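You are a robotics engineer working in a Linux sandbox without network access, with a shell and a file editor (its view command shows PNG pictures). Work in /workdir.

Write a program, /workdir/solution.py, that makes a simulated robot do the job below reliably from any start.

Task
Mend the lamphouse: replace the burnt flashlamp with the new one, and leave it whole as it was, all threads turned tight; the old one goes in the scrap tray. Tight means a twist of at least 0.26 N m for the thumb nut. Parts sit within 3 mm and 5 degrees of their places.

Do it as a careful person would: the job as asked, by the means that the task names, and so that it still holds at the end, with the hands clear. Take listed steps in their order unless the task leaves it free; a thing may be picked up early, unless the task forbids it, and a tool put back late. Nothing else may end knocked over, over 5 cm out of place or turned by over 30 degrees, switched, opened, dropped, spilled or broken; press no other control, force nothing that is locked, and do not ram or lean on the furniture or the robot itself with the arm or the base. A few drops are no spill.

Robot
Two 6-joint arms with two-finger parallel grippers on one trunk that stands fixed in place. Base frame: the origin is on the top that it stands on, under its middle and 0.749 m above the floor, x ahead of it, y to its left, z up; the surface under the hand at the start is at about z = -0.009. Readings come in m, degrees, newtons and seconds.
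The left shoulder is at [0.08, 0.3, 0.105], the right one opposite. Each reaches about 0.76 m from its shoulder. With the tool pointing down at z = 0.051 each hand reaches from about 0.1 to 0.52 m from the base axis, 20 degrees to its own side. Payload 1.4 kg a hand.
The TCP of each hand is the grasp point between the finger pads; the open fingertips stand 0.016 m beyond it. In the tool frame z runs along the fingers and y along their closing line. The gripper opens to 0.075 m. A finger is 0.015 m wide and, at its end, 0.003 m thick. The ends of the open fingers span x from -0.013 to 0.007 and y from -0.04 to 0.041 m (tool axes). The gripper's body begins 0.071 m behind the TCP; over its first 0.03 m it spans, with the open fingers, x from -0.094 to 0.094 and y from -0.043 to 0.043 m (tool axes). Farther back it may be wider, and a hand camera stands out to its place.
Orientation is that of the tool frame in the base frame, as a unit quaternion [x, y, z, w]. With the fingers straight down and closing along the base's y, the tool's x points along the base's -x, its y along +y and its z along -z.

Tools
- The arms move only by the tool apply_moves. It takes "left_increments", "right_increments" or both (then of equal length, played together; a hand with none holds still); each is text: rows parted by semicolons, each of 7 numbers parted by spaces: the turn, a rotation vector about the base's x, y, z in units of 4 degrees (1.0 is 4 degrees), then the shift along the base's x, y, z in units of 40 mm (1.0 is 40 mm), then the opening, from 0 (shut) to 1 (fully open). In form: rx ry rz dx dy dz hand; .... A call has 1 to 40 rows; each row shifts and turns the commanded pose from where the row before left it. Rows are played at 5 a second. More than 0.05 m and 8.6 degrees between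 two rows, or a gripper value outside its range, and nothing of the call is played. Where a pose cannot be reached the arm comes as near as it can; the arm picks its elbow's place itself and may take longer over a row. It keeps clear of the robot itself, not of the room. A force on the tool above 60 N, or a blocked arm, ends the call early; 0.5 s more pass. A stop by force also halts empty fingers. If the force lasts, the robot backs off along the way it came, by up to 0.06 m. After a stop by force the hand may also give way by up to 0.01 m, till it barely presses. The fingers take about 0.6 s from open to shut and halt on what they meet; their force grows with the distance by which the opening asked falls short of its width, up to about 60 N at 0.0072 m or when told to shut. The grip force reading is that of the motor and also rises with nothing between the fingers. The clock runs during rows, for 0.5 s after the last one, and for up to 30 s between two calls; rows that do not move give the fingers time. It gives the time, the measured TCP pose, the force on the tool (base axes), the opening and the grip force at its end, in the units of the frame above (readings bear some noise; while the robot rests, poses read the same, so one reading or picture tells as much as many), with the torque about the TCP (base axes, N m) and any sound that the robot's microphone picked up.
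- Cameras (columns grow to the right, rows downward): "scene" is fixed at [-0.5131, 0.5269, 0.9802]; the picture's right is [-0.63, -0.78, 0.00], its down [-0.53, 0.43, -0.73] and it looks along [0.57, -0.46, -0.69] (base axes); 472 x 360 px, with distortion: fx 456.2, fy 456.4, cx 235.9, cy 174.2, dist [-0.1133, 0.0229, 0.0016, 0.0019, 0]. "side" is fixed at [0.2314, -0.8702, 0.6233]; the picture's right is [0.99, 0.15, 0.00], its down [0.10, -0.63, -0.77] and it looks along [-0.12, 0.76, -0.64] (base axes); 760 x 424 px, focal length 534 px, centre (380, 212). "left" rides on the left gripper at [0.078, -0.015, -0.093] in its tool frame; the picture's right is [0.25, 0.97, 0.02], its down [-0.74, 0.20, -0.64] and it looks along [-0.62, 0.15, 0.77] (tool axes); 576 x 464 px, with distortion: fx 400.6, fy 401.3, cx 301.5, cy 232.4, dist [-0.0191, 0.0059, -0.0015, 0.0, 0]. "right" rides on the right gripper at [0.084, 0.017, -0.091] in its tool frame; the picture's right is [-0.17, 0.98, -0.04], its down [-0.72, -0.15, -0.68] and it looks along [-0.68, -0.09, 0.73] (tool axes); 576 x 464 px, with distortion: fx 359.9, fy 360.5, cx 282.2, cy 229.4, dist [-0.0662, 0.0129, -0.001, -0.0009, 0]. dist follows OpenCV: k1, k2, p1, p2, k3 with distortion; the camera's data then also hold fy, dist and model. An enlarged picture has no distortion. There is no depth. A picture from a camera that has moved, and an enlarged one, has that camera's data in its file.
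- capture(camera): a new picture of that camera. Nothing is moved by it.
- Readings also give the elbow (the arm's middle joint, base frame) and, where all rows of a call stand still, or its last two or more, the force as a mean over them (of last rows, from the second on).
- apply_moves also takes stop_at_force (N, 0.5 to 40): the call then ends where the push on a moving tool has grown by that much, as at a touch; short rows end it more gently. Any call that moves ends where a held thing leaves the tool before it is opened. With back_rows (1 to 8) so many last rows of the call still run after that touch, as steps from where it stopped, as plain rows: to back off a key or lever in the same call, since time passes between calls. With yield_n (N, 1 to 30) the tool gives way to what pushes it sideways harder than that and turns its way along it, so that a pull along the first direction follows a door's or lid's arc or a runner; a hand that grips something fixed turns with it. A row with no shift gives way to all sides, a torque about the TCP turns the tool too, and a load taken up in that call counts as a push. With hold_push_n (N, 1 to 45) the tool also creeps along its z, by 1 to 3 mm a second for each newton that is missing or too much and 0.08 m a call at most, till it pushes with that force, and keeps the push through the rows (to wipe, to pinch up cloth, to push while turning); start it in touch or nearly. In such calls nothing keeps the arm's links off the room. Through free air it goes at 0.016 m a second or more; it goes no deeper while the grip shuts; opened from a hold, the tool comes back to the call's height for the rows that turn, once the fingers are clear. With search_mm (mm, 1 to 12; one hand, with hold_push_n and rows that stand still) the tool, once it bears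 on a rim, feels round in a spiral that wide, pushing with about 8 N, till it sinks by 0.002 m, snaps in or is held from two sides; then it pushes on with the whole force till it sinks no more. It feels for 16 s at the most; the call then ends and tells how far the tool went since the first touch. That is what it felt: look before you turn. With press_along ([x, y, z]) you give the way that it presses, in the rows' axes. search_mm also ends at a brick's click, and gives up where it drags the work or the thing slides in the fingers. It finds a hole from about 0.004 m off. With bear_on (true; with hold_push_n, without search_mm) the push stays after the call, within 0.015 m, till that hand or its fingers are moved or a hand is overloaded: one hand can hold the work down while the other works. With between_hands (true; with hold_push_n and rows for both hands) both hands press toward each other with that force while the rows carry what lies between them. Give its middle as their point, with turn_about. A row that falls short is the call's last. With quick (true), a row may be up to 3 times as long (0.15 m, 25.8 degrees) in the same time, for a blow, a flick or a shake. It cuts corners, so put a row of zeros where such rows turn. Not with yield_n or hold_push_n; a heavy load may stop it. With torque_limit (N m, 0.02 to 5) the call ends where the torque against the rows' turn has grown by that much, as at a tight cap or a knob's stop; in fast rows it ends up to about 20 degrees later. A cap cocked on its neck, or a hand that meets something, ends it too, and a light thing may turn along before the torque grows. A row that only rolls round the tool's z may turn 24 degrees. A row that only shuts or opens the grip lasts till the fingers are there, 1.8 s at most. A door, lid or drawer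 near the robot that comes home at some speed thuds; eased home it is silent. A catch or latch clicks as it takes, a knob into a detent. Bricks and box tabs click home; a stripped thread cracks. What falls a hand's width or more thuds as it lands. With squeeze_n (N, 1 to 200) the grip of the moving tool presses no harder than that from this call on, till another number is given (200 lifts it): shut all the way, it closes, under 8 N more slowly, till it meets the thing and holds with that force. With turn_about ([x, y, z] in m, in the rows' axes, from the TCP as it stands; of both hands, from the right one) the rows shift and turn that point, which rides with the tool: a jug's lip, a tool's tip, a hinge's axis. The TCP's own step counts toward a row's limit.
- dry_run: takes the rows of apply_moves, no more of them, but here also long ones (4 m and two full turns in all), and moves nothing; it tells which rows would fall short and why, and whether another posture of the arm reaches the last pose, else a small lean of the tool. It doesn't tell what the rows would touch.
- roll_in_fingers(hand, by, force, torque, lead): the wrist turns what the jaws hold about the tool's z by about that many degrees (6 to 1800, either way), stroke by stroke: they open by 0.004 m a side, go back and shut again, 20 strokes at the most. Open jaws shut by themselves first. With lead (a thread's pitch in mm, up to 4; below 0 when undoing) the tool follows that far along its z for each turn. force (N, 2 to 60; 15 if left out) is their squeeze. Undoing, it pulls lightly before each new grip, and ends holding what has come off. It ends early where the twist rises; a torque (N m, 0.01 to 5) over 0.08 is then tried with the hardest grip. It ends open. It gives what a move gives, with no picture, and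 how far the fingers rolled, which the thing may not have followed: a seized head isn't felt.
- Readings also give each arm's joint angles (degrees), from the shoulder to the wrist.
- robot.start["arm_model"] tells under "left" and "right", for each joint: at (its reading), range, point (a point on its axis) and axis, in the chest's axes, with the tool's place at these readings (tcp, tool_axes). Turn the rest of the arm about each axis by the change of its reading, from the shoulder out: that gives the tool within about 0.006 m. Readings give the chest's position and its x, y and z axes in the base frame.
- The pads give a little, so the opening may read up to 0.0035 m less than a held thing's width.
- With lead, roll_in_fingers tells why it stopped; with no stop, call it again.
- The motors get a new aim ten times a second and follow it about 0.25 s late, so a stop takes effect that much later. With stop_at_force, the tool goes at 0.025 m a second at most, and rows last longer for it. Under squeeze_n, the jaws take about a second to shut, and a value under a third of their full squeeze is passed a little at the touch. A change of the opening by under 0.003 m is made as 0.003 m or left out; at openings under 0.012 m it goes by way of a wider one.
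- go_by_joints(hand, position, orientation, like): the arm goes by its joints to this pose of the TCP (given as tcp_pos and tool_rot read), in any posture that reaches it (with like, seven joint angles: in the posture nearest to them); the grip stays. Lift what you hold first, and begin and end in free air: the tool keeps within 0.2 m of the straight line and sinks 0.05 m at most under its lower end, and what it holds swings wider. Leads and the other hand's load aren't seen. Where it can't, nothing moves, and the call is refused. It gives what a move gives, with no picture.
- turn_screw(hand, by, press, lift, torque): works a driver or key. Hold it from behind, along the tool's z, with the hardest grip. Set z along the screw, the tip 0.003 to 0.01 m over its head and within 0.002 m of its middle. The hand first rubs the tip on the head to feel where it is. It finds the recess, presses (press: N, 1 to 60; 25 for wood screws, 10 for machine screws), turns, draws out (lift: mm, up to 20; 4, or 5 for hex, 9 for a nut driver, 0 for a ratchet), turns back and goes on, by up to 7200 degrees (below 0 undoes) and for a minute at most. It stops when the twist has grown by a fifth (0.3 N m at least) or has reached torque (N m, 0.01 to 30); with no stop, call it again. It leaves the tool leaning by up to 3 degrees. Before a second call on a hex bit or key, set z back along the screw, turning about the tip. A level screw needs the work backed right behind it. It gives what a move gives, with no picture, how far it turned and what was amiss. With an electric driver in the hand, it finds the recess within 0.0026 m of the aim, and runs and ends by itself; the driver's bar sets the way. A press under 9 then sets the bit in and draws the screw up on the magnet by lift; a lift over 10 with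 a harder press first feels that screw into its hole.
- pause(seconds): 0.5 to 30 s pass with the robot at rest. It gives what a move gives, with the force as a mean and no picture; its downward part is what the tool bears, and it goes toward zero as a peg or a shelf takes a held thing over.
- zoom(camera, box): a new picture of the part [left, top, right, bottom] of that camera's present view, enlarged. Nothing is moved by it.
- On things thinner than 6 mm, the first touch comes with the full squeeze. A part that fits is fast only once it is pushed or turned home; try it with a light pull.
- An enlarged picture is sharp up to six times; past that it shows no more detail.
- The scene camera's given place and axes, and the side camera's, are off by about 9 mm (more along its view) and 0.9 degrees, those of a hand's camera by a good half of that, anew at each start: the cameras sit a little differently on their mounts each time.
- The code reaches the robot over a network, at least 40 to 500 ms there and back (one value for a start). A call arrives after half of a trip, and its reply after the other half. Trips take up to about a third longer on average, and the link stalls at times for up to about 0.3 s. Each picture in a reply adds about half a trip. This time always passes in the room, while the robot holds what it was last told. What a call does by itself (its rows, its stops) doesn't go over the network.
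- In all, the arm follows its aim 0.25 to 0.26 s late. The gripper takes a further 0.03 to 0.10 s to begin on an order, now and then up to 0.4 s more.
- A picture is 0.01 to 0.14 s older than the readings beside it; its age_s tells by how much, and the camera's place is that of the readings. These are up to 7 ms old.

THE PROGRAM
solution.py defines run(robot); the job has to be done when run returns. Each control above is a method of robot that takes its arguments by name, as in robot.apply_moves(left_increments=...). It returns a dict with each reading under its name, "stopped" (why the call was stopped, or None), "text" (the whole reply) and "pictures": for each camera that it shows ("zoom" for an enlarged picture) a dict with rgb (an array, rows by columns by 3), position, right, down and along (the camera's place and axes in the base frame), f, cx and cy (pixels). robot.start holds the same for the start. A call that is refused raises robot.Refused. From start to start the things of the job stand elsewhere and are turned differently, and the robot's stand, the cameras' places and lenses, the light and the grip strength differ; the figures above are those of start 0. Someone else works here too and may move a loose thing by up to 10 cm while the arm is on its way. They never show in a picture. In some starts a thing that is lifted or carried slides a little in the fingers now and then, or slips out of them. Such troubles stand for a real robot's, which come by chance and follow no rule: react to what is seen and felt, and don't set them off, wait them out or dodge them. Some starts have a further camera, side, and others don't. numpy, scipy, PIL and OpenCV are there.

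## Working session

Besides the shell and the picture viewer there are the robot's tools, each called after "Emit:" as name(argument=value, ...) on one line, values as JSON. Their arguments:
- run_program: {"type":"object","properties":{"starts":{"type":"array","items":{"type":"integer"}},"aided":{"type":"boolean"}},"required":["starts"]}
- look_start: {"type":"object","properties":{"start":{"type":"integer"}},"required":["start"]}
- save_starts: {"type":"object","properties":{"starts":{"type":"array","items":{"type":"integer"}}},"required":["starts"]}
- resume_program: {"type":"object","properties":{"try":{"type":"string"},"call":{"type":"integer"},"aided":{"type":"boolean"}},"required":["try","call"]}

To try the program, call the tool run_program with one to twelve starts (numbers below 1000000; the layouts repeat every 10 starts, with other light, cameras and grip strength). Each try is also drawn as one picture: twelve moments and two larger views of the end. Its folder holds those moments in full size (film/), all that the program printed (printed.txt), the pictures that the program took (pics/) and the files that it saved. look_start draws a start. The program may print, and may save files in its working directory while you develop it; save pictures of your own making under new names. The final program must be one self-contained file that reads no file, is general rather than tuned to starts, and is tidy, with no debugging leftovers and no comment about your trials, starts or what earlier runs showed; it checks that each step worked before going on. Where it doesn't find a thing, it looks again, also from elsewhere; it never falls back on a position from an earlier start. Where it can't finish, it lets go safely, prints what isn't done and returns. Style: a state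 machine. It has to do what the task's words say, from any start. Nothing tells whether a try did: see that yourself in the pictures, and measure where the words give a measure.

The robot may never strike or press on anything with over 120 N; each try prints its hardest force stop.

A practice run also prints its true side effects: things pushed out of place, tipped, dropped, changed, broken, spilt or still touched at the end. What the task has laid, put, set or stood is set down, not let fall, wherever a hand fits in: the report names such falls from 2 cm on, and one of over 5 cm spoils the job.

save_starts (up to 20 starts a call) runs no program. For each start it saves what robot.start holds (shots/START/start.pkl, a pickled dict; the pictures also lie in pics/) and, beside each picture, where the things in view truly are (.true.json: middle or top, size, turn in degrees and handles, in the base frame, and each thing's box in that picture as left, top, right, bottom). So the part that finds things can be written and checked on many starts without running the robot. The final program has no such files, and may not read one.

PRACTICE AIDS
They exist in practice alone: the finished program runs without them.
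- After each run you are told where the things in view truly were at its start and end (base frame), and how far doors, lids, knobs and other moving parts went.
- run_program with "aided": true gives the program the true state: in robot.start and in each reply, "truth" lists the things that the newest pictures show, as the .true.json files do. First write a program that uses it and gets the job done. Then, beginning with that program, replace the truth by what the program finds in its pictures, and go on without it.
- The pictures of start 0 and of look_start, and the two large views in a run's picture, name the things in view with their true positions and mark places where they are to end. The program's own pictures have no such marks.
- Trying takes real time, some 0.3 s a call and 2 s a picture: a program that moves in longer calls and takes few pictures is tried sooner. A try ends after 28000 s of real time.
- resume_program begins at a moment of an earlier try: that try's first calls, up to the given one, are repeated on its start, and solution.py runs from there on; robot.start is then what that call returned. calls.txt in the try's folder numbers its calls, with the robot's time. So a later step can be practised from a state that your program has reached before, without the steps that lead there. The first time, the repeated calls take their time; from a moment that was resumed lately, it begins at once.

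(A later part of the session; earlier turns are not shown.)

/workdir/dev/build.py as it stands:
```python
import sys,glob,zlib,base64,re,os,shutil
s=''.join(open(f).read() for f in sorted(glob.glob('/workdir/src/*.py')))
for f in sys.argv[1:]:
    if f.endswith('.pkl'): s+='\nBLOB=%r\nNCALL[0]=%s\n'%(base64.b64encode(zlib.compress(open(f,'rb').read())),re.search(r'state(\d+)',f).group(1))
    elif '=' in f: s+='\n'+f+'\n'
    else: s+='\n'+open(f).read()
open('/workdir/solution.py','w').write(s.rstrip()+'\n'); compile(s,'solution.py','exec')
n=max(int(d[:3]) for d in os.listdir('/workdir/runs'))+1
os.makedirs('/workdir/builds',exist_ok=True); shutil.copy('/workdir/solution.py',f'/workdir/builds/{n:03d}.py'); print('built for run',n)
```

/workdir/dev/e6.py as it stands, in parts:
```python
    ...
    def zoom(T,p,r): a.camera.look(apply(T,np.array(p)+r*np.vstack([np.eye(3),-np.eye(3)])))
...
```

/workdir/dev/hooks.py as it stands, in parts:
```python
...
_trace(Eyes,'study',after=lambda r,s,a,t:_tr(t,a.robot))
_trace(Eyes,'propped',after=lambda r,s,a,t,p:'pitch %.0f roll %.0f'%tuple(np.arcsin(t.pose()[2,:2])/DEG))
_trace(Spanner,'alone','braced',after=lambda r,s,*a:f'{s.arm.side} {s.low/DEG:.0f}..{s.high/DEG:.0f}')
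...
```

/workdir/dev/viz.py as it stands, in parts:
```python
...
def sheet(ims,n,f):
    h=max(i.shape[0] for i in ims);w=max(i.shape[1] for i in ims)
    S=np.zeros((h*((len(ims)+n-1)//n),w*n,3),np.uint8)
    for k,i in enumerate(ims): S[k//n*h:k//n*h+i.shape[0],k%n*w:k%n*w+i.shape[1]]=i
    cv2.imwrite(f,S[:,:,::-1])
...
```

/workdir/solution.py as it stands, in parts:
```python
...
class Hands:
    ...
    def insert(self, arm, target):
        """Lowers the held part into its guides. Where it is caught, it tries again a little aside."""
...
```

Emit:
run_program(starts=[90,91,92,93,94,95,96,97,98,99,105,103], aided=true)

```text
start 90: the program ran to its end; ended at 429 s after 286 calls; force stops 0; side effects: none; picture: runs/037_start90/film.png
truly, at the start (base frame, m): lamphouse body middle [0.197, -0.145, 0.033], turned -71.0 degrees; new flashlamp middle [0.114, 0.125, 0.012], turned 58.0 degrees; reflector hood middle [0.197, -0.145, 0.04], turned -71.0 degrees; clamp plate middle [0.197, -0.145, 0.064], turned -71.0 degrees; thumb nut middle [0.169, -0.062, 0.073], turned 103.0 degrees; thumb nut middle [0.226, -0.227, 0.072], turned -31.0 degrees; scrap top [0.269, -0.371, -0.005], turned -78.0 degrees; scrap tray middle [0.269, -0.371, 0.005], turned -78.0 degrees; leaflet middle [0.379, -0.069, 0.124], turned -81.0 degrees; leaflet middle [0.567, 0.015, 0.124], turned 99.0 degrees; lamp cradle middle [0.114, 0.125, 0.001], turned -122.0 degrees; white flat box left lid wing middle [0.705, 0.168, -0.007], turned to 0.0 degrees (shut 90.0, open 0.0); cage parts tray middle [0.528, 0.611, 0.008], turned -81.0 degrees; white flat box lid flap middle [0.782, 0.275, -0.007], turned to 0.0 degrees (shut 90.0, open 0.0); white flat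 box lid middle [0.796, 0.179, -0.007], turned to 0.0 degrees (shut 90.0, open 0.0)
truly, at the end (base frame, m): lamphouse body middle [0.197, -0.145, 0.033], turned -71.0 degrees; new flashlamp middle [0.114, 0.125, 0.012], turned 58.0 degrees; reflector hood middle [0.198, -0.145, 0.04], turned -71.0 degrees; clamp plate middle [0.087, -0.058, 0.0], turned -98.0 degrees; thumb nut middle [0.44, -0.433, -0.001], turned 180.0 degrees; thumb nut middle [0.385, -0.438, -0.001], turned 92.0 degrees; scrap top [0.269, -0.371, -0.005], turned -78.0 degrees; leaflet middle [0.379, -0.069, 0.124], turned -81.0 degrees; scrap tray middle [0.269, -0.371, 0.005], turned -78.0 degrees; lamp cradle middle [0.114, 0.125, 0.001], turned -122.0 degrees; cage plate middle [0.216, 0.837, -0.003], turned -87.0 degrees; cage parts tray middle [0.528, 0.611, 0.008], turned -81.0 degrees
truly, parts that move: white flat box left lid wing turns from 90 (shut) to 0 (open) degrees: 0 at the start, 0 to 0 on the way, 0 at the end; white flat box lid flap turns from 90 (shut) to 0 (open) degrees: 0 at the start, 0 to 0 on the way, 0 at the end; white flat box lid turns from 90 (shut) to 0 (open) degrees: 0 at the start, 0 to 0 on the way, 0 at the end
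                                                                  ~~~~~^^^^^^^^^^
TypeError: <lambda>() takes 5 positional arguments but 6 were given

sim 428.4 calls 286 real 566 cpu 32

start 91: the program ran to its end; ended at 628 s after 364 calls; force stops 0; side effects: none; picture: runs/037_start91/film.png
truly, at the start (base frame, m): lamphouse body middle [0.182, 0.236, 0.028], turned -112.0 degrees; new flashlamp middle [0.244, 0.429, 0.009], turned 28.0 degrees; clamp plate middle [0.182, 0.236, 0.056], turned -112.0 degrees; thumb nut middle [0.211, 0.309, 0.063], turned -112.0 degrees; thumb nut middle [0.152, 0.163, 0.064], turned 12.0 degrees; scrap top [0.163, -0.085, -0.006], turned -101.0 degrees; leaflet middle [0.378, 0.164, 0.123], turned -102.0 degrees; lamp cradle middle [0.244, 0.428, 0.0], turned -152.0 degrees; leaflet middle [0.584, 0.177, 0.123], turned 78.0 degrees; white tray middle [0.669, -0.435, 0.004], turned 78.0 degrees; scrap tray middle [0.163, -0.085, 0.004], turned -101.0 degrees; grating case middle [0.742, -0.183, 0.004], turned 161.0 degrees; white flat box left front ear middle [0.69, -0.039, -0.008], turned to -0.0 degrees (shut 90.0, open 0.0); white flat box inner wall middle [0.778, -0.117, -0.008], turned to 0.0 degrees (shut 90.0, open 0.0)
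truly, at the end (base frame, m): 
truly, parts that move: white flat box left front ear turns from 90 (shut) to 0 (open) degrees: -0 at the start, -0 to -0 on the way, -0 at the end; white flat box inner wall turns from 90 (shut) to 0 (open) degrees: 0 at the start, 0 to 0 on the way, 0 at the end
                                                                  ~~~~~^^^^^^^^^^
TypeError: <lambda>() takes 5 positional arguments but 6 were given

sim 627.1 calls 364 real 743 cpu 31

start 92: the program ran to its end; ended at 502 s after 324 calls; force stops 0; side effects: none; picture: runs/037_start92/film.png
truly, at the start (base frame, m): lamphouse body middle [0.153, 0.0, 0.036], turned -82.0 degrees; new flashlamp middle [0.186, 0.252, 0.015], turned 129.0 degrees; reflector hood middle [0.153, 0.0, 0.044], turned -82.0 degrees; clamp plate middle [0.153, 0.0, 0.068], turned -82.0 degrees; thumb nut middle [0.14, 0.089, 0.078], turned -164.0 degrees; thumb nut middle [0.166, -0.088, 0.077], turned 45.0 degrees; scrap top [0.239, -0.321, -0.002], turned -78.0 degrees; lamp cradle middle [0.187, 0.252, 0.004], turned -51.0 degrees; scrap tray middle [0.239, -0.321, 0.007], turned -78.0 degrees; leaflet middle [0.353, -0.034, 0.127], turned -81.0 degrees; leaflet middle [0.541, 0.052, 0.127], turned 99.0 degrees; cage parts tray middle [0.443, 0.607, 0.012], turned -112.0 degrees; white flat box left lid wing middle [0.677, 0.206, -0.005], turned to 0.0 degrees (shut 90.0, open 0.0); yellow coax lead middle [0.154, -0.754, -0.003]
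truly, at the end (base frame, m): lamphouse body middle [0.153, -0.001, 0.036], turned -82.0 degrees; new flashlamp middle [0.186, 0.252, 0.015], turned 129.0 degrees; reflector hood middle [0.153, -0.001, 0.044], turned -83.0 degrees; clamp plate middle [0.242, -0.078, 0.003], turned -80.0 degrees; thumb nut middle [0.329, 0.341, 0.002], turned 129.0 degrees; thumb nut middle [0.241, -0.212, 0.002], turned -47.0 degrees; scrap top [0.239, -0.321, -0.002], turned -78.0 degrees; leaflet middle [0.354, -0.034, 0.127], turned -81.0 degrees; scrap tray middle [0.239, -0.321, 0.007], turned -78.0 degrees; lamp cradle middle [0.187, 0.252, 0.004], turned -51.0 degrees; cage parts tray middle [0.443, 0.607, 0.012], turned -112.0 degrees; cage plate middle [0.089, 0.856, 0.0], turned -77.0 degrees; cage plate middle [0.183, 0.871, 0.0], turned -87.0 degrees; leaflet middle [0.541, 0.052, 0.127], turned 99.0 degrees
truly, parts that move: white flat box left lid wing turns from 90 (shut) to 0 (open) degrees: 0 at the start, 0 to 0 on the way, 0 at the end; white flat box lid flap turns from 90 (shut) to 0 (open) degrees: 0 at the start, 0 to 0 on the way, 0 at the end
                                                                  ~~~~~^^^^^^^^^^
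TypeError: <lambda>() takes 5 positional arguments but 6 were given

sim 501.9 calls 324 real 622 cpu 35

start 93: the program ran to its end; ended at 572 s after 327 calls; force stops 0; side effects: none; picture: runs/037_start93/film.png
truly, at the start (base frame, m): lamphouse body middle [0.16, 0.123, 0.04], turned -100.0 degrees; new flashlamp middle [0.212, 0.374, 0.018], turned 72.0 degrees; reflector hood middle [0.16, 0.123, 0.048], turned -100.0 degrees; clamp plate middle [0.16, 0.123, 0.073], turned -100.0 degrees; thumb nut middle [0.175, 0.213, 0.082], turned 171.0 degrees; thumb nut middle [0.145, 0.033, 0.08], turned -100.0 degrees; scrap top [0.18, -0.135, 0.0], turned -96.0 degrees; lamp cradle middle [0.213, 0.374, 0.007], turned -108.0 degrees; leaflet middle [0.389, 0.102, 0.129], turned -101.0 degrees; scrap tray middle [0.18, -0.135, 0.01], turned -96.0 degrees; leaflet middle [0.595, 0.117, 0.129], turned 79.0 degrees; white flat box left front ear middle [0.703, -0.098, -0.002], turned to -0.0 degrees (shut 90.0, open 0.0); white tray middle [0.67, -0.544, 0.011], turned 52.0 degrees; grating case middle [0.774, -0.256, 0.011], turned -160.0 degrees; yellow coax plug middle [0.057, -0.498, 0.003], turned -101.0 degrees; white flat box inner wall middle [0.792, -0.174, -0.002], turned to 0.0 degrees (shut 90.0, open 0.0)
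truly, at the end (base frame, m): lamphouse body middle [0.156, 0.124, 0.04], turned -101.0 degrees; new flashlamp middle [0.212, 0.374, 0.018], turned 72.0 degrees; reflector hood middle [0.155, 0.124, 0.048], turned -101.0 degrees; clamp plate middle [0.242, 0.118, 0.006], turned -104.0 degrees; thumb nut middle [0.285, 0.132, 0.005], turned 4.0 degrees; thumb nut middle [0.265, 0.044, 0.005], turned -89.0 degrees; scrap top [0.18, -0.135, 0.0], turned -96.0 degrees; lamp cradle middle [0.213, 0.374, 0.007], turned -108.0 degrees; yellow coax plug middle [0.057, -0.498, 0.003], turned -101.0 degrees; yellow coax plug middle [0.047, -0.549, 0.003], turned -101.0 degrees; yellow coax lead middle [-0.05, -0.503, -0.001]; leaflet middle [0.393, 0.102, 0.129], turned -101.0 degrees; scrap tray middle [0.18, -0.135, 0.01], turned -96.0 degrees; leaflet middle [0.595, 0.117, 0.129], turned 79.0 degrees
truly, parts that move: white flat box left front ear turns from 90 (shut) to 0 (open) degrees: -0 at the start, -0 to -0 on the way, -0 at the end; white flat box inner wall turns from 90 (shut) to 0 (open) degrees: 0 at the start, 0 to 0 on the way, 0 at the end
                                                                  ~~~~~^^^^^^^^^^
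TypeError: <lambda>() takes 5 positional arguments but 6 were given

sim 570.9 calls 327 real 672 cpu 34

start 94: the program ran to its end; ended at 453 s after 283 calls; force stops 0; side effects: none; picture: runs/037_start94/film.png
truly, at the start (base frame, m): 
truly, at the end (base frame, m): lamphouse body middle [0.216, 0.112, 0.035], turned -96.0 degrees; new flashlamp middle [0.289, 0.346, 0.015], turned 87.0 degrees; reflector hood middle [0.217, 0.112, 0.042], turned -96.0 degrees; clamp plate middle [0.306, 0.23, 0.005], turned -105.0 degrees; thumb nut middle [0.067, 0.125, 0.004], turned -4.0 degrees; thumb nut middle [0.386, 0.389, 0.004], turned 130.0 degrees; scrap top [0.189, -0.206, 0.0], turned -94.0 degrees; lamp cradle middle [0.29, 0.344, 0.006], turned -93.0 degrees; yellow coax plug middle [0.076, -0.575, 0.003], turned -100.0 degrees; yellow coax plug middle [0.067, -0.626, 0.003], turned -100.0 degrees; yellow coax lead middle [-0.03, -0.583, -0.001]; leaflet middle [0.396, 0.033, 0.129], turned -100.0 degrees; scrap tray middle [0.189, -0.206, 0.009], turned -94.0 degrees; leaflet middle [0.596, 0.056, 0.129], turned 80.0 degrees
                                                                  ~~~~~^^^^^^^^^^
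TypeError: <lambda>() takes 5 positional arguments but 6 were given

sim 452.1 calls 283 real 535 cpu 33

start 95: the program ran to its end; ended at 564 s after 324 calls; force stops 0; side effects: none; picture: runs/037_start95/film.png
truly, at the start (base frame, m): lamphouse body middle [0.186, 0.088, 0.034], turned -91.0 degrees; new flashlamp middle [0.187, 0.361, 0.015], turned 99.0 degrees; reflector hood middle [0.186, 0.089, 0.041], turned -91.0 degrees; clamp plate middle [0.186, 0.089, 0.063], turned -91.0 degrees; thumb nut middle [0.188, 0.169, 0.069], turned -91.0 degrees; thumb nut middle [0.185, 0.008, 0.07], turned 151.0 degrees; scrap top [0.206, -0.189, 0.0], turned -92.0 degrees; lamp cradle middle [0.187, 0.361, 0.005], turned -81.0 degrees; scrap tray middle [0.206, -0.189, 0.01], turned -92.0 degrees; leaflet middle [0.378, 0.084, 0.128], turned -92.0 degrees; leaflet middle [0.579, 0.13, 0.128], turned 88.0 degrees; yellow coax plug middle [0.144, -0.561, 0.003], turned -92.0 degrees; white flat box left front ear middle [0.72, -0.065, -0.003], turned to -0.0 degrees (shut 90.0, open 0.0); white tray middle [0.765, -0.458, 0.011], turned 88.0 degrees; yellow coax plug middle [0.142, -0.613, 0.003], turned -92.0 degrees
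truly, at the end (base frame, m): lamphouse body middle [0.184, 0.088, 0.034], turned -93.0 degrees; new flashlamp middle [0.187, 0.361, 0.015], turned 99.0 degrees; reflector hood middle [0.183, 0.088, 0.041], turned -92.0 degrees; clamp plate middle [0.261, 0.094, 0.004], turned -92.0 degrees; thumb nut middle [0.389, 0.44, 0.003], turned 90.0 degrees; thumb nut middle [0.261, 0.433, 0.003], turned 129.0 degrees; scrap top [0.206, -0.189, 0.0], turned -92.0 degrees; yellow coax plug middle [0.144, -0.561, 0.003], turned -92.0 degrees; yellow coax plug middle [0.142, -0.613, 0.003], turned -92.0 degrees; lamp cradle middle [0.187, 0.361, 0.005], turned -81.0 degrees; yellow coax lead middle [0.04, -0.583, -0.002]; leaflet middle [0.379, 0.084, 0.128], turned -92.0 degrees; scrap tray middle [0.206, -0.189, 0.01], turned -92.0 degrees
truly, parts that move: white flat box left front ear turns from 90 (shut) to 0 (open) degrees: -0 at the start, -0 to -0 on the way, -0 at the end
                                                                  ~~~~~^^^^^^^^^^
TypeError: <lambda>() takes 5 positional arguments but 6 were given

sim 562.6 calls 324 real 672 cpu 49

start 96: the program ran to its end; ended at 416 s after 304 calls; force stops 0; side effects: none; picture: runs/037_start96/film.png
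truly, at the start (base frame, m): lamphouse body middle [0.231, 0.127, 0.038], turned -105.0 degrees; new flashlamp middle [0.25, 0.413, 0.016], turned 79.0 degrees; reflector hood middle [0.231, 0.127, 0.046], turned -105.0 degrees; clamp plate middle [0.231, 0.127, 0.071], turned -105.0 degrees; thumb nut middle [0.254, 0.215, 0.078], turned -105.0 degrees; thumb nut middle [0.208, 0.039, 0.079], turned -126.0 degrees; scrap top [0.189, -0.157, -0.001], turned -94.0 degrees; lamp cradle middle [0.251, 0.412, 0.006], turned -101.0 degrees; leaflet middle [0.395, 0.089, 0.127], turned -101.0 degrees; scrap tray middle [0.189, -0.157, 0.009], turned -94.0 degrees; leaflet middle [0.6, 0.105, 0.127], turned 79.0 degrees; grating case middle [0.783, -0.252, 0.008], turned 172.0 degrees; yellow coax plug middle [0.067, -0.513, 0.002], turned -101.0 degrees; white tray middle [0.742, -0.517, 0.011], turned 112.0 degrees; white flat box inner wall middle [0.799, -0.185, -0.004], turned to 0.0 degrees (shut 90.0, open 0.0); white flat box wall top middle [0.805, -0.157, -0.004], turned to -0.0 degrees (shut 90.0, open 0.0)
truly, at the end (base frame, m): lamphouse body middle [0.231, 0.127, 0.038], turned -105.0 degrees; new flashlamp middle [0.283, 0.452, 0.016], turned 98.0 degrees; reflector hood middle [0.231, 0.127, 0.046], turned -105.0 degrees; clamp plate middle [0.276, 0.324, 0.009], turned -68.0 degrees; thumb nut middle [0.344, 0.453, 0.003], turned -107.0 degrees; thumb nut middle [0.211, 0.294, 0.003], turned 151.0 degrees; scrap top [0.189, -0.157, -0.001], turned -94.0 degrees; leaflet middle [0.403, 0.088, 0.127], turned -102.0 degrees; yellow coax plug middle [0.067, -0.513, 0.002], turned -101.0 degrees; yellow coax plug middle [0.057, -0.564, 0.002], turned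 -101.0 degrees; yellow coax lead middle [-0.04, -0.519, -0.003]; lamp cradle middle [0.283, 0.45, 0.006], turned -83.0 degrees; leaflet middle [0.603, 0.104, 0.127], turned 78.0 degrees; scrap tray middle [0.189, -0.157, 0.009], turned -94.0 degrees
truly, parts that move: white flat box inner wall turns from 90 (shut) to 0 (open) degrees: 0 at the start, 0 to 0 on the way, 0 at the end; white flat box wall top turns from 90 (shut) to 0 (open) degrees: -0 at the start, -0 to -0 on the way, -0 at the end; white flat box left front ear turns from 90 (shut) to 0 (open) degrees: -0 at the start, -0 to -0 on the way, -0 at the end
                                                                  ~~~~~^^^^^^^^^^
TypeError: <lambda>() takes 5 positional arguments but 6 were given

sim 415.8 calls 304 real 552 cpu 48

start 97: the program ran to its end; ended at 503 s after 332 calls; force stops 0; side effects: none; picture: runs/037_start97/film.png
truly, at the start (base frame, m): lamphouse body middle [0.135, 0.062, 0.032], turned -102.0 degrees; new flashlamp middle [0.196, 0.397, 0.011], turned 110.0 degrees; reflector hood middle [0.135, 0.062, 0.04], turned -102.0 degrees; clamp plate middle [0.135, 0.062, 0.064], turned -102.0 degrees; thumb nut middle [0.154, 0.147, 0.071], turned -102.0 degrees; thumb nut middle [0.116, -0.024, 0.072], turned 102.0 degrees; scrap top [0.207, -0.234, -0.005], turned -93.0 degrees; lamp cradle middle [0.196, 0.396, 0.001], turned -70.0 degrees; scrap tray middle [0.207, -0.234, 0.005], turned -93.0 degrees; leaflet middle [0.373, 0.061, 0.123], turned -91.0 degrees; leaflet middle [0.573, 0.112, 0.123], turned 89.0 degrees; yellow coax plug middle [0.155, -0.59, -0.002], turned -91.0 degrees; white tray middle [0.773, -0.471, 0.007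], turned 89.0 degrees; grating case middle [0.814, -0.25, 0.005], turned 125.0 degrees; yellow coax plug middle [0.154, -0.642, -0.002], turned -91.0 degrees
truly, at the end (base frame, m): lamphouse body middle [0.126, 0.061, 0.032], turned -107.0 degrees; new flashlamp middle [0.196, 0.397, 0.011], turned 110.0 degrees; reflector hood middle [0.127, 0.061, 0.04], turned -107.0 degrees; clamp plate middle [-0.034, 0.144, 0.0], turned -38.0 degrees; thumb nut middle [0.202, 0.202, -0.001], turned 33.0 degrees; thumb nut middle [0.218, 0.266, -0.001], turned 1.0 degrees; scrap top [0.207, -0.234, -0.005], turned -93.0 degrees; yellow coax plug middle [0.155, -0.59, -0.002], turned -91.0 degrees; yellow coax plug middle [0.154, -0.642, -0.002], turned -91.0 degrees; yellow coax lead middle [0.051, -0.614, -0.007]; leaflet middle [0.373, 0.061, 0.123], turned -91.0 degrees; scrap tray middle [0.207, -0.234, 0.005], turned -93.0 degrees; lamp cradle middle [0.196, 0.396, 0.001], turned -70.0 degrees
truly, parts that move: white flat box left front ear turns from 90 (shut) to 0 (open) degrees: -0 at the start, -0 to -0 on the way, -0 at the end
                                                                  ~~~~~^^^^^^^^^^
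TypeError: <lambda>() takes 5 positional arguments but 6 were given

sim 502.4 calls 332 real 630 cpu 60

start 98: the program ran to its end; ended at 498 s after 323 calls; force stops 0; side effects: none; picture: runs/037_start98/film.png
truly, at the start (base frame, m): lamphouse body middle [0.207, 0.04, 0.037], turned -103.0 degrees; new flashlamp middle [0.285, 0.358, 0.017], turned 132.0 degrees; reflector hood middle [0.207, 0.04, 0.044], turned -103.0 degrees; clamp plate middle [0.207, 0.04, 0.067], turned -103.0 degrees; thumb nut middle [0.226, 0.122, 0.076], turned 125.0 degrees; thumb nut middle [0.187, -0.042, 0.075], turned 174.0 degrees; scrap top [0.198, -0.227, 0.001], turned -91.0 degrees; lamp cradle middle [0.285, 0.358, 0.007], turned -48.0 degrees; scrap tray middle [0.198, -0.227, 0.011], turned -91.0 degrees; leaflet middle [0.381, 0.045, 0.13], turned -96.0 degrees; leaflet middle [0.584, 0.08, 0.13], turned 84.0 degrees; white flat box left front ear middle [0.713, -0.124, -0.002], turned to -0.0 degrees (shut 90.0, open 0.0); grating case middle [0.807, -0.316, 0.01], turned 129.0 degrees; yellow coax plug middle [0.109, -0.585, 0.004], turned -96.0 degrees; white flat box inner wall middle [0.809, -0.191, -0.002], turned to 0.0 degrees (shut 90.0, open 0.0); white flat box left side middle [0.724, -0.017, -0.002], turned to -0.0 degrees (shut 90.0, open 0.0)
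truly, at the end (base frame, m): lamphouse body middle [0.207, 0.04, 0.037], turned -104.0 degrees; new flashlamp middle [0.285, 0.358, 0.017], turned 132.0 degrees; reflector hood middle [0.207, 0.04, 0.044], turned -104.0 degrees; clamp plate middle [0.286, 0.19, 0.013], turned -88.0 degrees; thumb nut middle [0.418, 0.421, 0.005], turned 33.0 degrees; thumb nut middle [0.183, 0.212, 0.005], turned 173.0 degrees; scrap top [0.198, -0.227, 0.001], turned -91.0 degrees; lamp cradle middle [0.285, 0.358, 0.007], turned -48.0 degrees; yellow coax plug middle [0.109, -0.585, 0.004], turned -96.0 degrees; leaflet middle [0.386, 0.044, 0.13], turned -97.0 degrees; yellow coax plug middle [0.104, -0.636, 0.004], turned -96.0 degrees; yellow coax lead middle [0.003, -0.6, 0.0]; scrap tray middle [0.198, -0.227, 0.011], turned -91.0 degrees; leaflet middle [0.585, 0.079, 0.13], turned 84.0 degrees
truly, parts that move: white flat box left front ear turns from 90 (shut) to 0 (open) degrees: -0 at the start, -0 to -0 on the way, -0 at the end; white flat box inner wall turns from 90 (shut) to 0 (open) degrees: 0 at the start, 0 to 0 on the way, 0 at the end; white flat box left side turns from 90 (shut) to 0 (open) degrees: -0 at the start, -0 to -0 on the way, -0 at the end
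                                                                  ~~~~~^^^^^^^^^^
TypeError: <lambda>() takes 5 positional arguments but 6 were given

sim 497.7 calls 323 real 628 cpu 54

start 99: the program ran to its end; ended at 431 s after 277 calls; force stops 0; side effects: none; picture: runs/037_start99/film.png
truly, at the start (base frame, m): lamphouse body middle [0.236, 0.177, 0.037], turned -107.0 degrees; new flashlamp middle [0.23, 0.421, 0.015], turned 56.0 degrees; reflector hood middle [0.236, 0.177, 0.045], turned -107.0 degrees; clamp plate middle [0.236, 0.177, 0.07], turned -107.0 degrees; thumb nut middle [0.262, 0.264, 0.078], turned 35.0 degrees; thumb nut middle [0.209, 0.09, 0.078], turned 35.0 degrees; scrap top [0.168, -0.105, -0.002], turned -105.0 degrees; lamp cradle middle [0.23, 0.421, 0.005], turned -124.0 degrees; leaflet middle [0.395, 0.125, 0.127], turned -105.0 degrees; scrap tray middle [0.168, -0.105, 0.007], turned -105.0 degrees; white tray middle [0.627, -0.511, 0.008], turned 103.0 degrees; leaflet middle [0.601, 0.127, 0.127], turned 75.0 degrees; grating case middle [0.732, -0.283, 0.008], turned 138.0 degrees; white flat box left front ear middle [0.696, -0.094, -0.005], turned to -0.0 degrees (shut 90.0, open 0.0); yellow coax plug middle [0.027, -0.455, 0.001], turned -105.0 degrees; white flat box inner wall middle [0.78, -0.175, -0.005], turned to 0.0 degrees (shut 90.0, open 0.0)
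truly, at the end (base frame, m): lamphouse body middle [0.236, 0.177, 0.037], turned -107.0 degrees; new flashlamp middle [0.224, 0.433, 0.015], turned 48.0 degrees; reflector hood middle [0.236, 0.176, 0.045], turned -108.0 degrees; clamp plate middle [0.195, 0.353, 0.006], turned -145.0 degrees; thumb nut middle [0.292, 0.346, 0.002], turned 4.0 degrees; thumb nut middle [0.338, 0.481, 0.002], turned -39.0 degrees; scrap top [0.168, -0.105, -0.002], turned -105.0 degrees; yellow coax plug middle [0.027, -0.455, 0.001], turned -105.0 degrees; yellow coax plug middle [0.014, -0.505, 0.001], turned -105.0 degrees; leaflet middle [0.395, 0.125, 0.127], turned -105.0 degrees; lamp cradle middle [0.225, 0.434, 0.005], turned -132.0 degrees; yellow coax lead middle [-0.08, -0.453, -0.003]; scrap tray middle [0.168, -0.105, 0.007], turned -105.0 degrees; leaflet middle [0.601, 0.127, 0.127], turned 75.0 degrees
truly, parts that move: white flat box left front ear turns from 90 (shut) to 0 (open) degrees: -0 at the start, -0 to -0 on the way, -0 at the end; white flat box inner wall turns from 90 (shut) to 0 (open) degrees: 0 at the start, 0 to 0 on the way, 0 at the end; white flat box wall top turns from 90 (shut) to 0 (open) degrees: -0 at the start, -0 to -0 on the way, -0 at the end
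                                                                  ~~~~~^^^^^^^^^^
TypeError: <lambda>() takes 5 positional arguments but 6 were given

sim 430.4 calls 277 real 516 cpu 28

start 105: the program ran to its end; ended at 547 s after 326 calls; force stops 0; side effects: none; picture: runs/037_start105/film.png
truly, at the start (base frame, m): lamphouse body middle [0.186, 0.088, 0.036], turned -91.0 degrees; new flashlamp middle [0.187, 0.361, 0.016], turned 99.0 degrees; reflector hood middle [0.186, 0.088, 0.044], turned -91.0 degrees; clamp plate middle [0.186, 0.089, 0.067], turned -91.0 degrees; thumb nut middle [0.188, 0.173, 0.074], turned -91.0 degrees; thumb nut middle [0.184, 0.004, 0.074], turned 168.0 degrees; scrap top [0.206, -0.189, 0.0], turned -92.0 degrees; lamp cradle middle [0.187, 0.361, 0.006], turned -81.0 degrees; scrap tray middle [0.206, -0.189, 0.01], turned -92.0 degrees; leaflet middle [0.378, 0.084, 0.128], turned -92.0 degrees; leaflet middle [0.579, 0.13, 0.128], turned 88.0 degrees; white flat box left front ear middle [0.72, -0.065, -0.003], turned to -0.0 degrees (shut 90.0, open 0.0); white tray middle [0.765, -0.458, 0.011], turned 88.0 degrees
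truly, at the end (base frame, m): lamphouse body middle [0.186, 0.089, 0.036], turned -91.0 degrees; new flashlamp middle [0.187, 0.361, 0.016], turned 99.0 degrees; reflector hood middle [0.186, 0.089, 0.044], turned -91.0 degrees; clamp plate middle [0.249, 0.148, 0.017], turned -79.0 degrees; thumb nut middle [0.111, -0.095, 0.004], turned -62.0 degrees; thumb nut middle [0.274, 0.273, 0.004], turned 29.0 degrees; scrap top [0.206, -0.189, 0.0], turned -92.0 degrees; leaflet middle [0.383, 0.084, 0.128], turned -92.0 degrees; yellow coax plug middle [0.144, -0.561, 0.003], turned -92.0 degrees; yellow coax plug middle [0.142, -0.613, 0.003], turned -92.0 degrees; yellow coax lead middle [0.04, -0.583, -0.002]; scrap tray middle [0.206, -0.189, 0.01], turned -92.0 degrees; lamp cradle middle [0.187, 0.361, 0.006], turned -81.0 degrees; leaflet middle [0.579, 0.13, 0.128], turned 88.0 degrees
truly, parts that move: white flat box left front ear turns from 90 (shut) to 0 (open) degrees: -0 at the start, -0 to -0 on the way, -0 at the end
                                                                  ~~~~~^^^^^^^^^^
TypeError: <lambda>() takes 5 positional arguments but 6 were given

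sim 545.9 calls 326 real 656 cpu 36

start 103: the program ran to its end; ended at 459 s after 322 calls; force stops 0; side effects: none; picture: runs/037_start103/film.png
truly, at the start (base frame, m): lamphouse body middle [0.16, 0.123, 0.04], turned -100.0 degrees; new flashlamp middle [0.212, 0.374, 0.018], turned 72.0 degrees; reflector hood middle [0.16, 0.123, 0.048], turned -100.0 degrees; clamp plate middle [0.16, 0.123, 0.073], turned -100.0 degrees; thumb nut middle [0.175, 0.213, 0.082], turned 171.0 degrees; thumb nut middle [0.145, 0.033, 0.08], turned -100.0 degrees; scrap top [0.18, -0.135, 0.0], turned -96.0 degrees; lamp cradle middle [0.213, 0.374, 0.007], turned -108.0 degrees; leaflet middle [0.389, 0.102, 0.129], turned -101.0 degrees; scrap tray middle [0.18, -0.135, 0.01], turned -96.0 degrees; leaflet middle [0.595, 0.117, 0.129], turned 79.0 degrees; white flat box left front ear middle [0.703, -0.098, -0.002], turned to -0.0 degrees (shut 90.0, open 0.0); white tray middle [0.67, -0.544, 0.011], turned 52.0 degrees; grating case middle [0.774, -0.256, 0.011], turned -160.0 degrees; yellow coax plug middle [0.057, -0.498, 0.003], turned -101.0 degrees; white flat box inner wall middle [0.792, -0.174, -0.002], turned to 0.0 degrees (shut 90.0, open 0.0)
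truly, at the end (base frame, m): lamphouse body middle [0.161, 0.123, 0.04], turned -99.0 degrees; new flashlamp middle [0.212, 0.374, 0.018], turned 72.0 degrees; reflector hood middle [0.16, 0.123, 0.048], turned -99.0 degrees; clamp plate middle [0.209, 0.14, 0.059], turned -31.0 degrees; thumb nut middle [0.39, 0.442, 0.005], turned -166.0 degrees; thumb nut middle [0.379, 0.379, 0.005], turned 53.0 degrees; scrap top [0.18, -0.135, 0.0], turned -96.0 degrees; yellow coax plug middle [0.057, -0.498, 0.003], turned -101.0 degrees; yellow coax plug middle [0.047, -0.549, 0.003], turned -101.0 degrees; yellow coax lead middle [-0.05, -0.503, -0.001]; leaflet middle [0.395, 0.102, 0.129], turned -101.0 degrees; lamp cradle middle [0.213, 0.374, 0.007], turned -108.0 degrees; scrap tray middle [0.18, -0.135, 0.01], turned -96.0 degrees
truly, parts that move: white flat box left front ear turns from 90 (shut) to 0 (open) degrees: -0 at the start, -0 to -0 on the way, -0 at the end; white flat box inner wall turns from 90 (shut) to 0 (open) degrees: 0 at the start, 0 to 0 on the way, 0 at the end
                                                                  ~~~~~^^^^^^^^^^
TypeError: <lambda>() takes 5 positional arguments but 6 were given

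sim 458.5 calls 322 real 600 cpu 32
```

```bash
cd /workdir; cp builds/final_v6.py solution.py; sed -i "s/after=lambda r,s,a,t,p:'pitch/after=lambda r,s,a,t,*p:'pitch/" dev/hooks.py; for d in runs/037_*; do echo $d $(grep -h -E "DROP|LANDED" $d/dbg.txt | sed -e 's/clamp plate//' | cut -c1-90); done; rm -f view/m.png; python3 - <<'E'
import sys,glob,cv2
sys.path.insert(0,'/workdir/dev')
from viz import sheet
ims=[]
for d in sorted(glob.glob('/workdir/runs/037_*')):
    f=sorted(glob.glob(d+'/pics/*zoom.png'))[-1]
    im=cv2.resize(cv2.imread(f)[:,:,::-1],(316,255),interpolation=cv2.INTER_AREA).copy(); cv2.putText(im,d[-3:],(3,14),0,.5,(255,0,0)); ims.append(im)
sheet(ims,4,'/workdir/view/m.png')
E
```

```text
runs/037_start103 [301 429s] DROP [195. 163. 142.] [304 435s] LANDED [([0.209, 0.14, 0.059], -31.0, 30)]
runs/037_start105 [305 514s] DROP [195. 128. 114.] [308 522s] LANDED [([0.249, 0.148, 0.017], -79.0, 41)]
runs/037_start90 [264 392s] DROP [154. -26. 123.] [267 398s] LANDED [([0.087, -0.058, 0.0], -98.0, 0)]
runs/037_start91 [343 593s] DROP [213. 262. 113.] [346 600s] LANDED []
runs/037_start92 [302 472s] DROP [191. -72. 128.] [305 479s] LANDED [([0.242, -0.078, 0.003], -80.0, 180)]
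runs/037_start93 [298 522s] DROP [189. 141. 134.] [301 529s] LANDED [([0.242, 0.118, 0.006], -104.0, 0)]
runs/037_start94 [262 423s] DROP [249. 208. 126.] [265 430s] LANDED [([0.306, 0.23, 0.005], -105.0, 179)]
runs/037_start95 [295 516s] DROP [186. 107. 116.] [298 523s] LANDED [([0.261, 0.094, 0.004], -92.0, 0)]
runs/037_start96 [283 389s] DROP [263. 246. 145.] [286 395s] LANDED [([0.276, 0.324, 0.009], -68.0, 169)]
runs/037_start97 [303 457s] DROP [148. 90. 115.] [306 464s] LANDED [([-0.034, 0.144, 0.0], -38.0, 0)]
runs/037_start98 [302 469s] DROP [237. 194. 151.] [305 475s] LANDED [([0.286, 0.19, 0.013], -88.0, 160)]
runs/037_start99 [256 402s] DROP [247. 275. 148.] [259 408s] LANDED [([0.195, 0.353, 0.006], -145.0, 169)]
```

View /workdir/view/m.png

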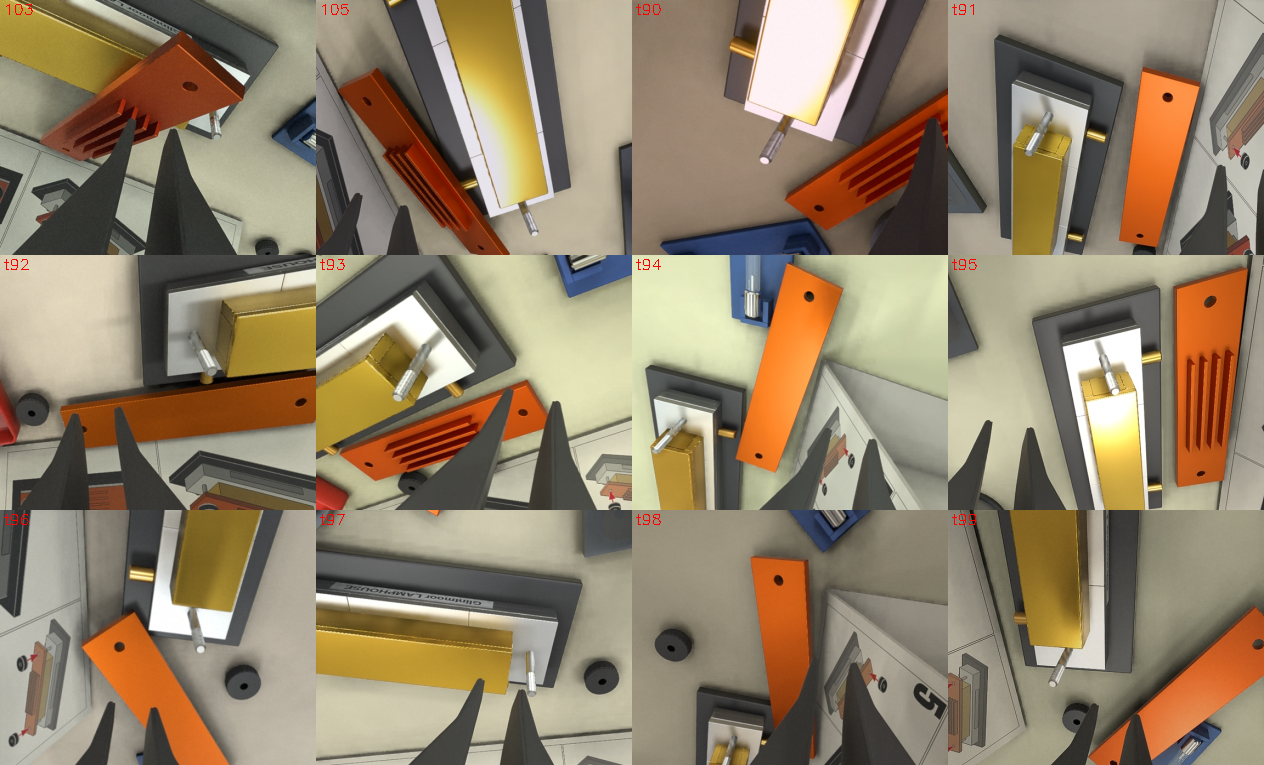

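```bash
cd /workdir; python3 dev/build.py dev/hooks.py dev/drop2.py STOP=11 'DROP_STATES={6,9,10}'; tail -n 5 solution.py
```

```text
built for run 38
    else: _print(*a,**k)

STOP=11

DROP_STATES={6,9,10}
```

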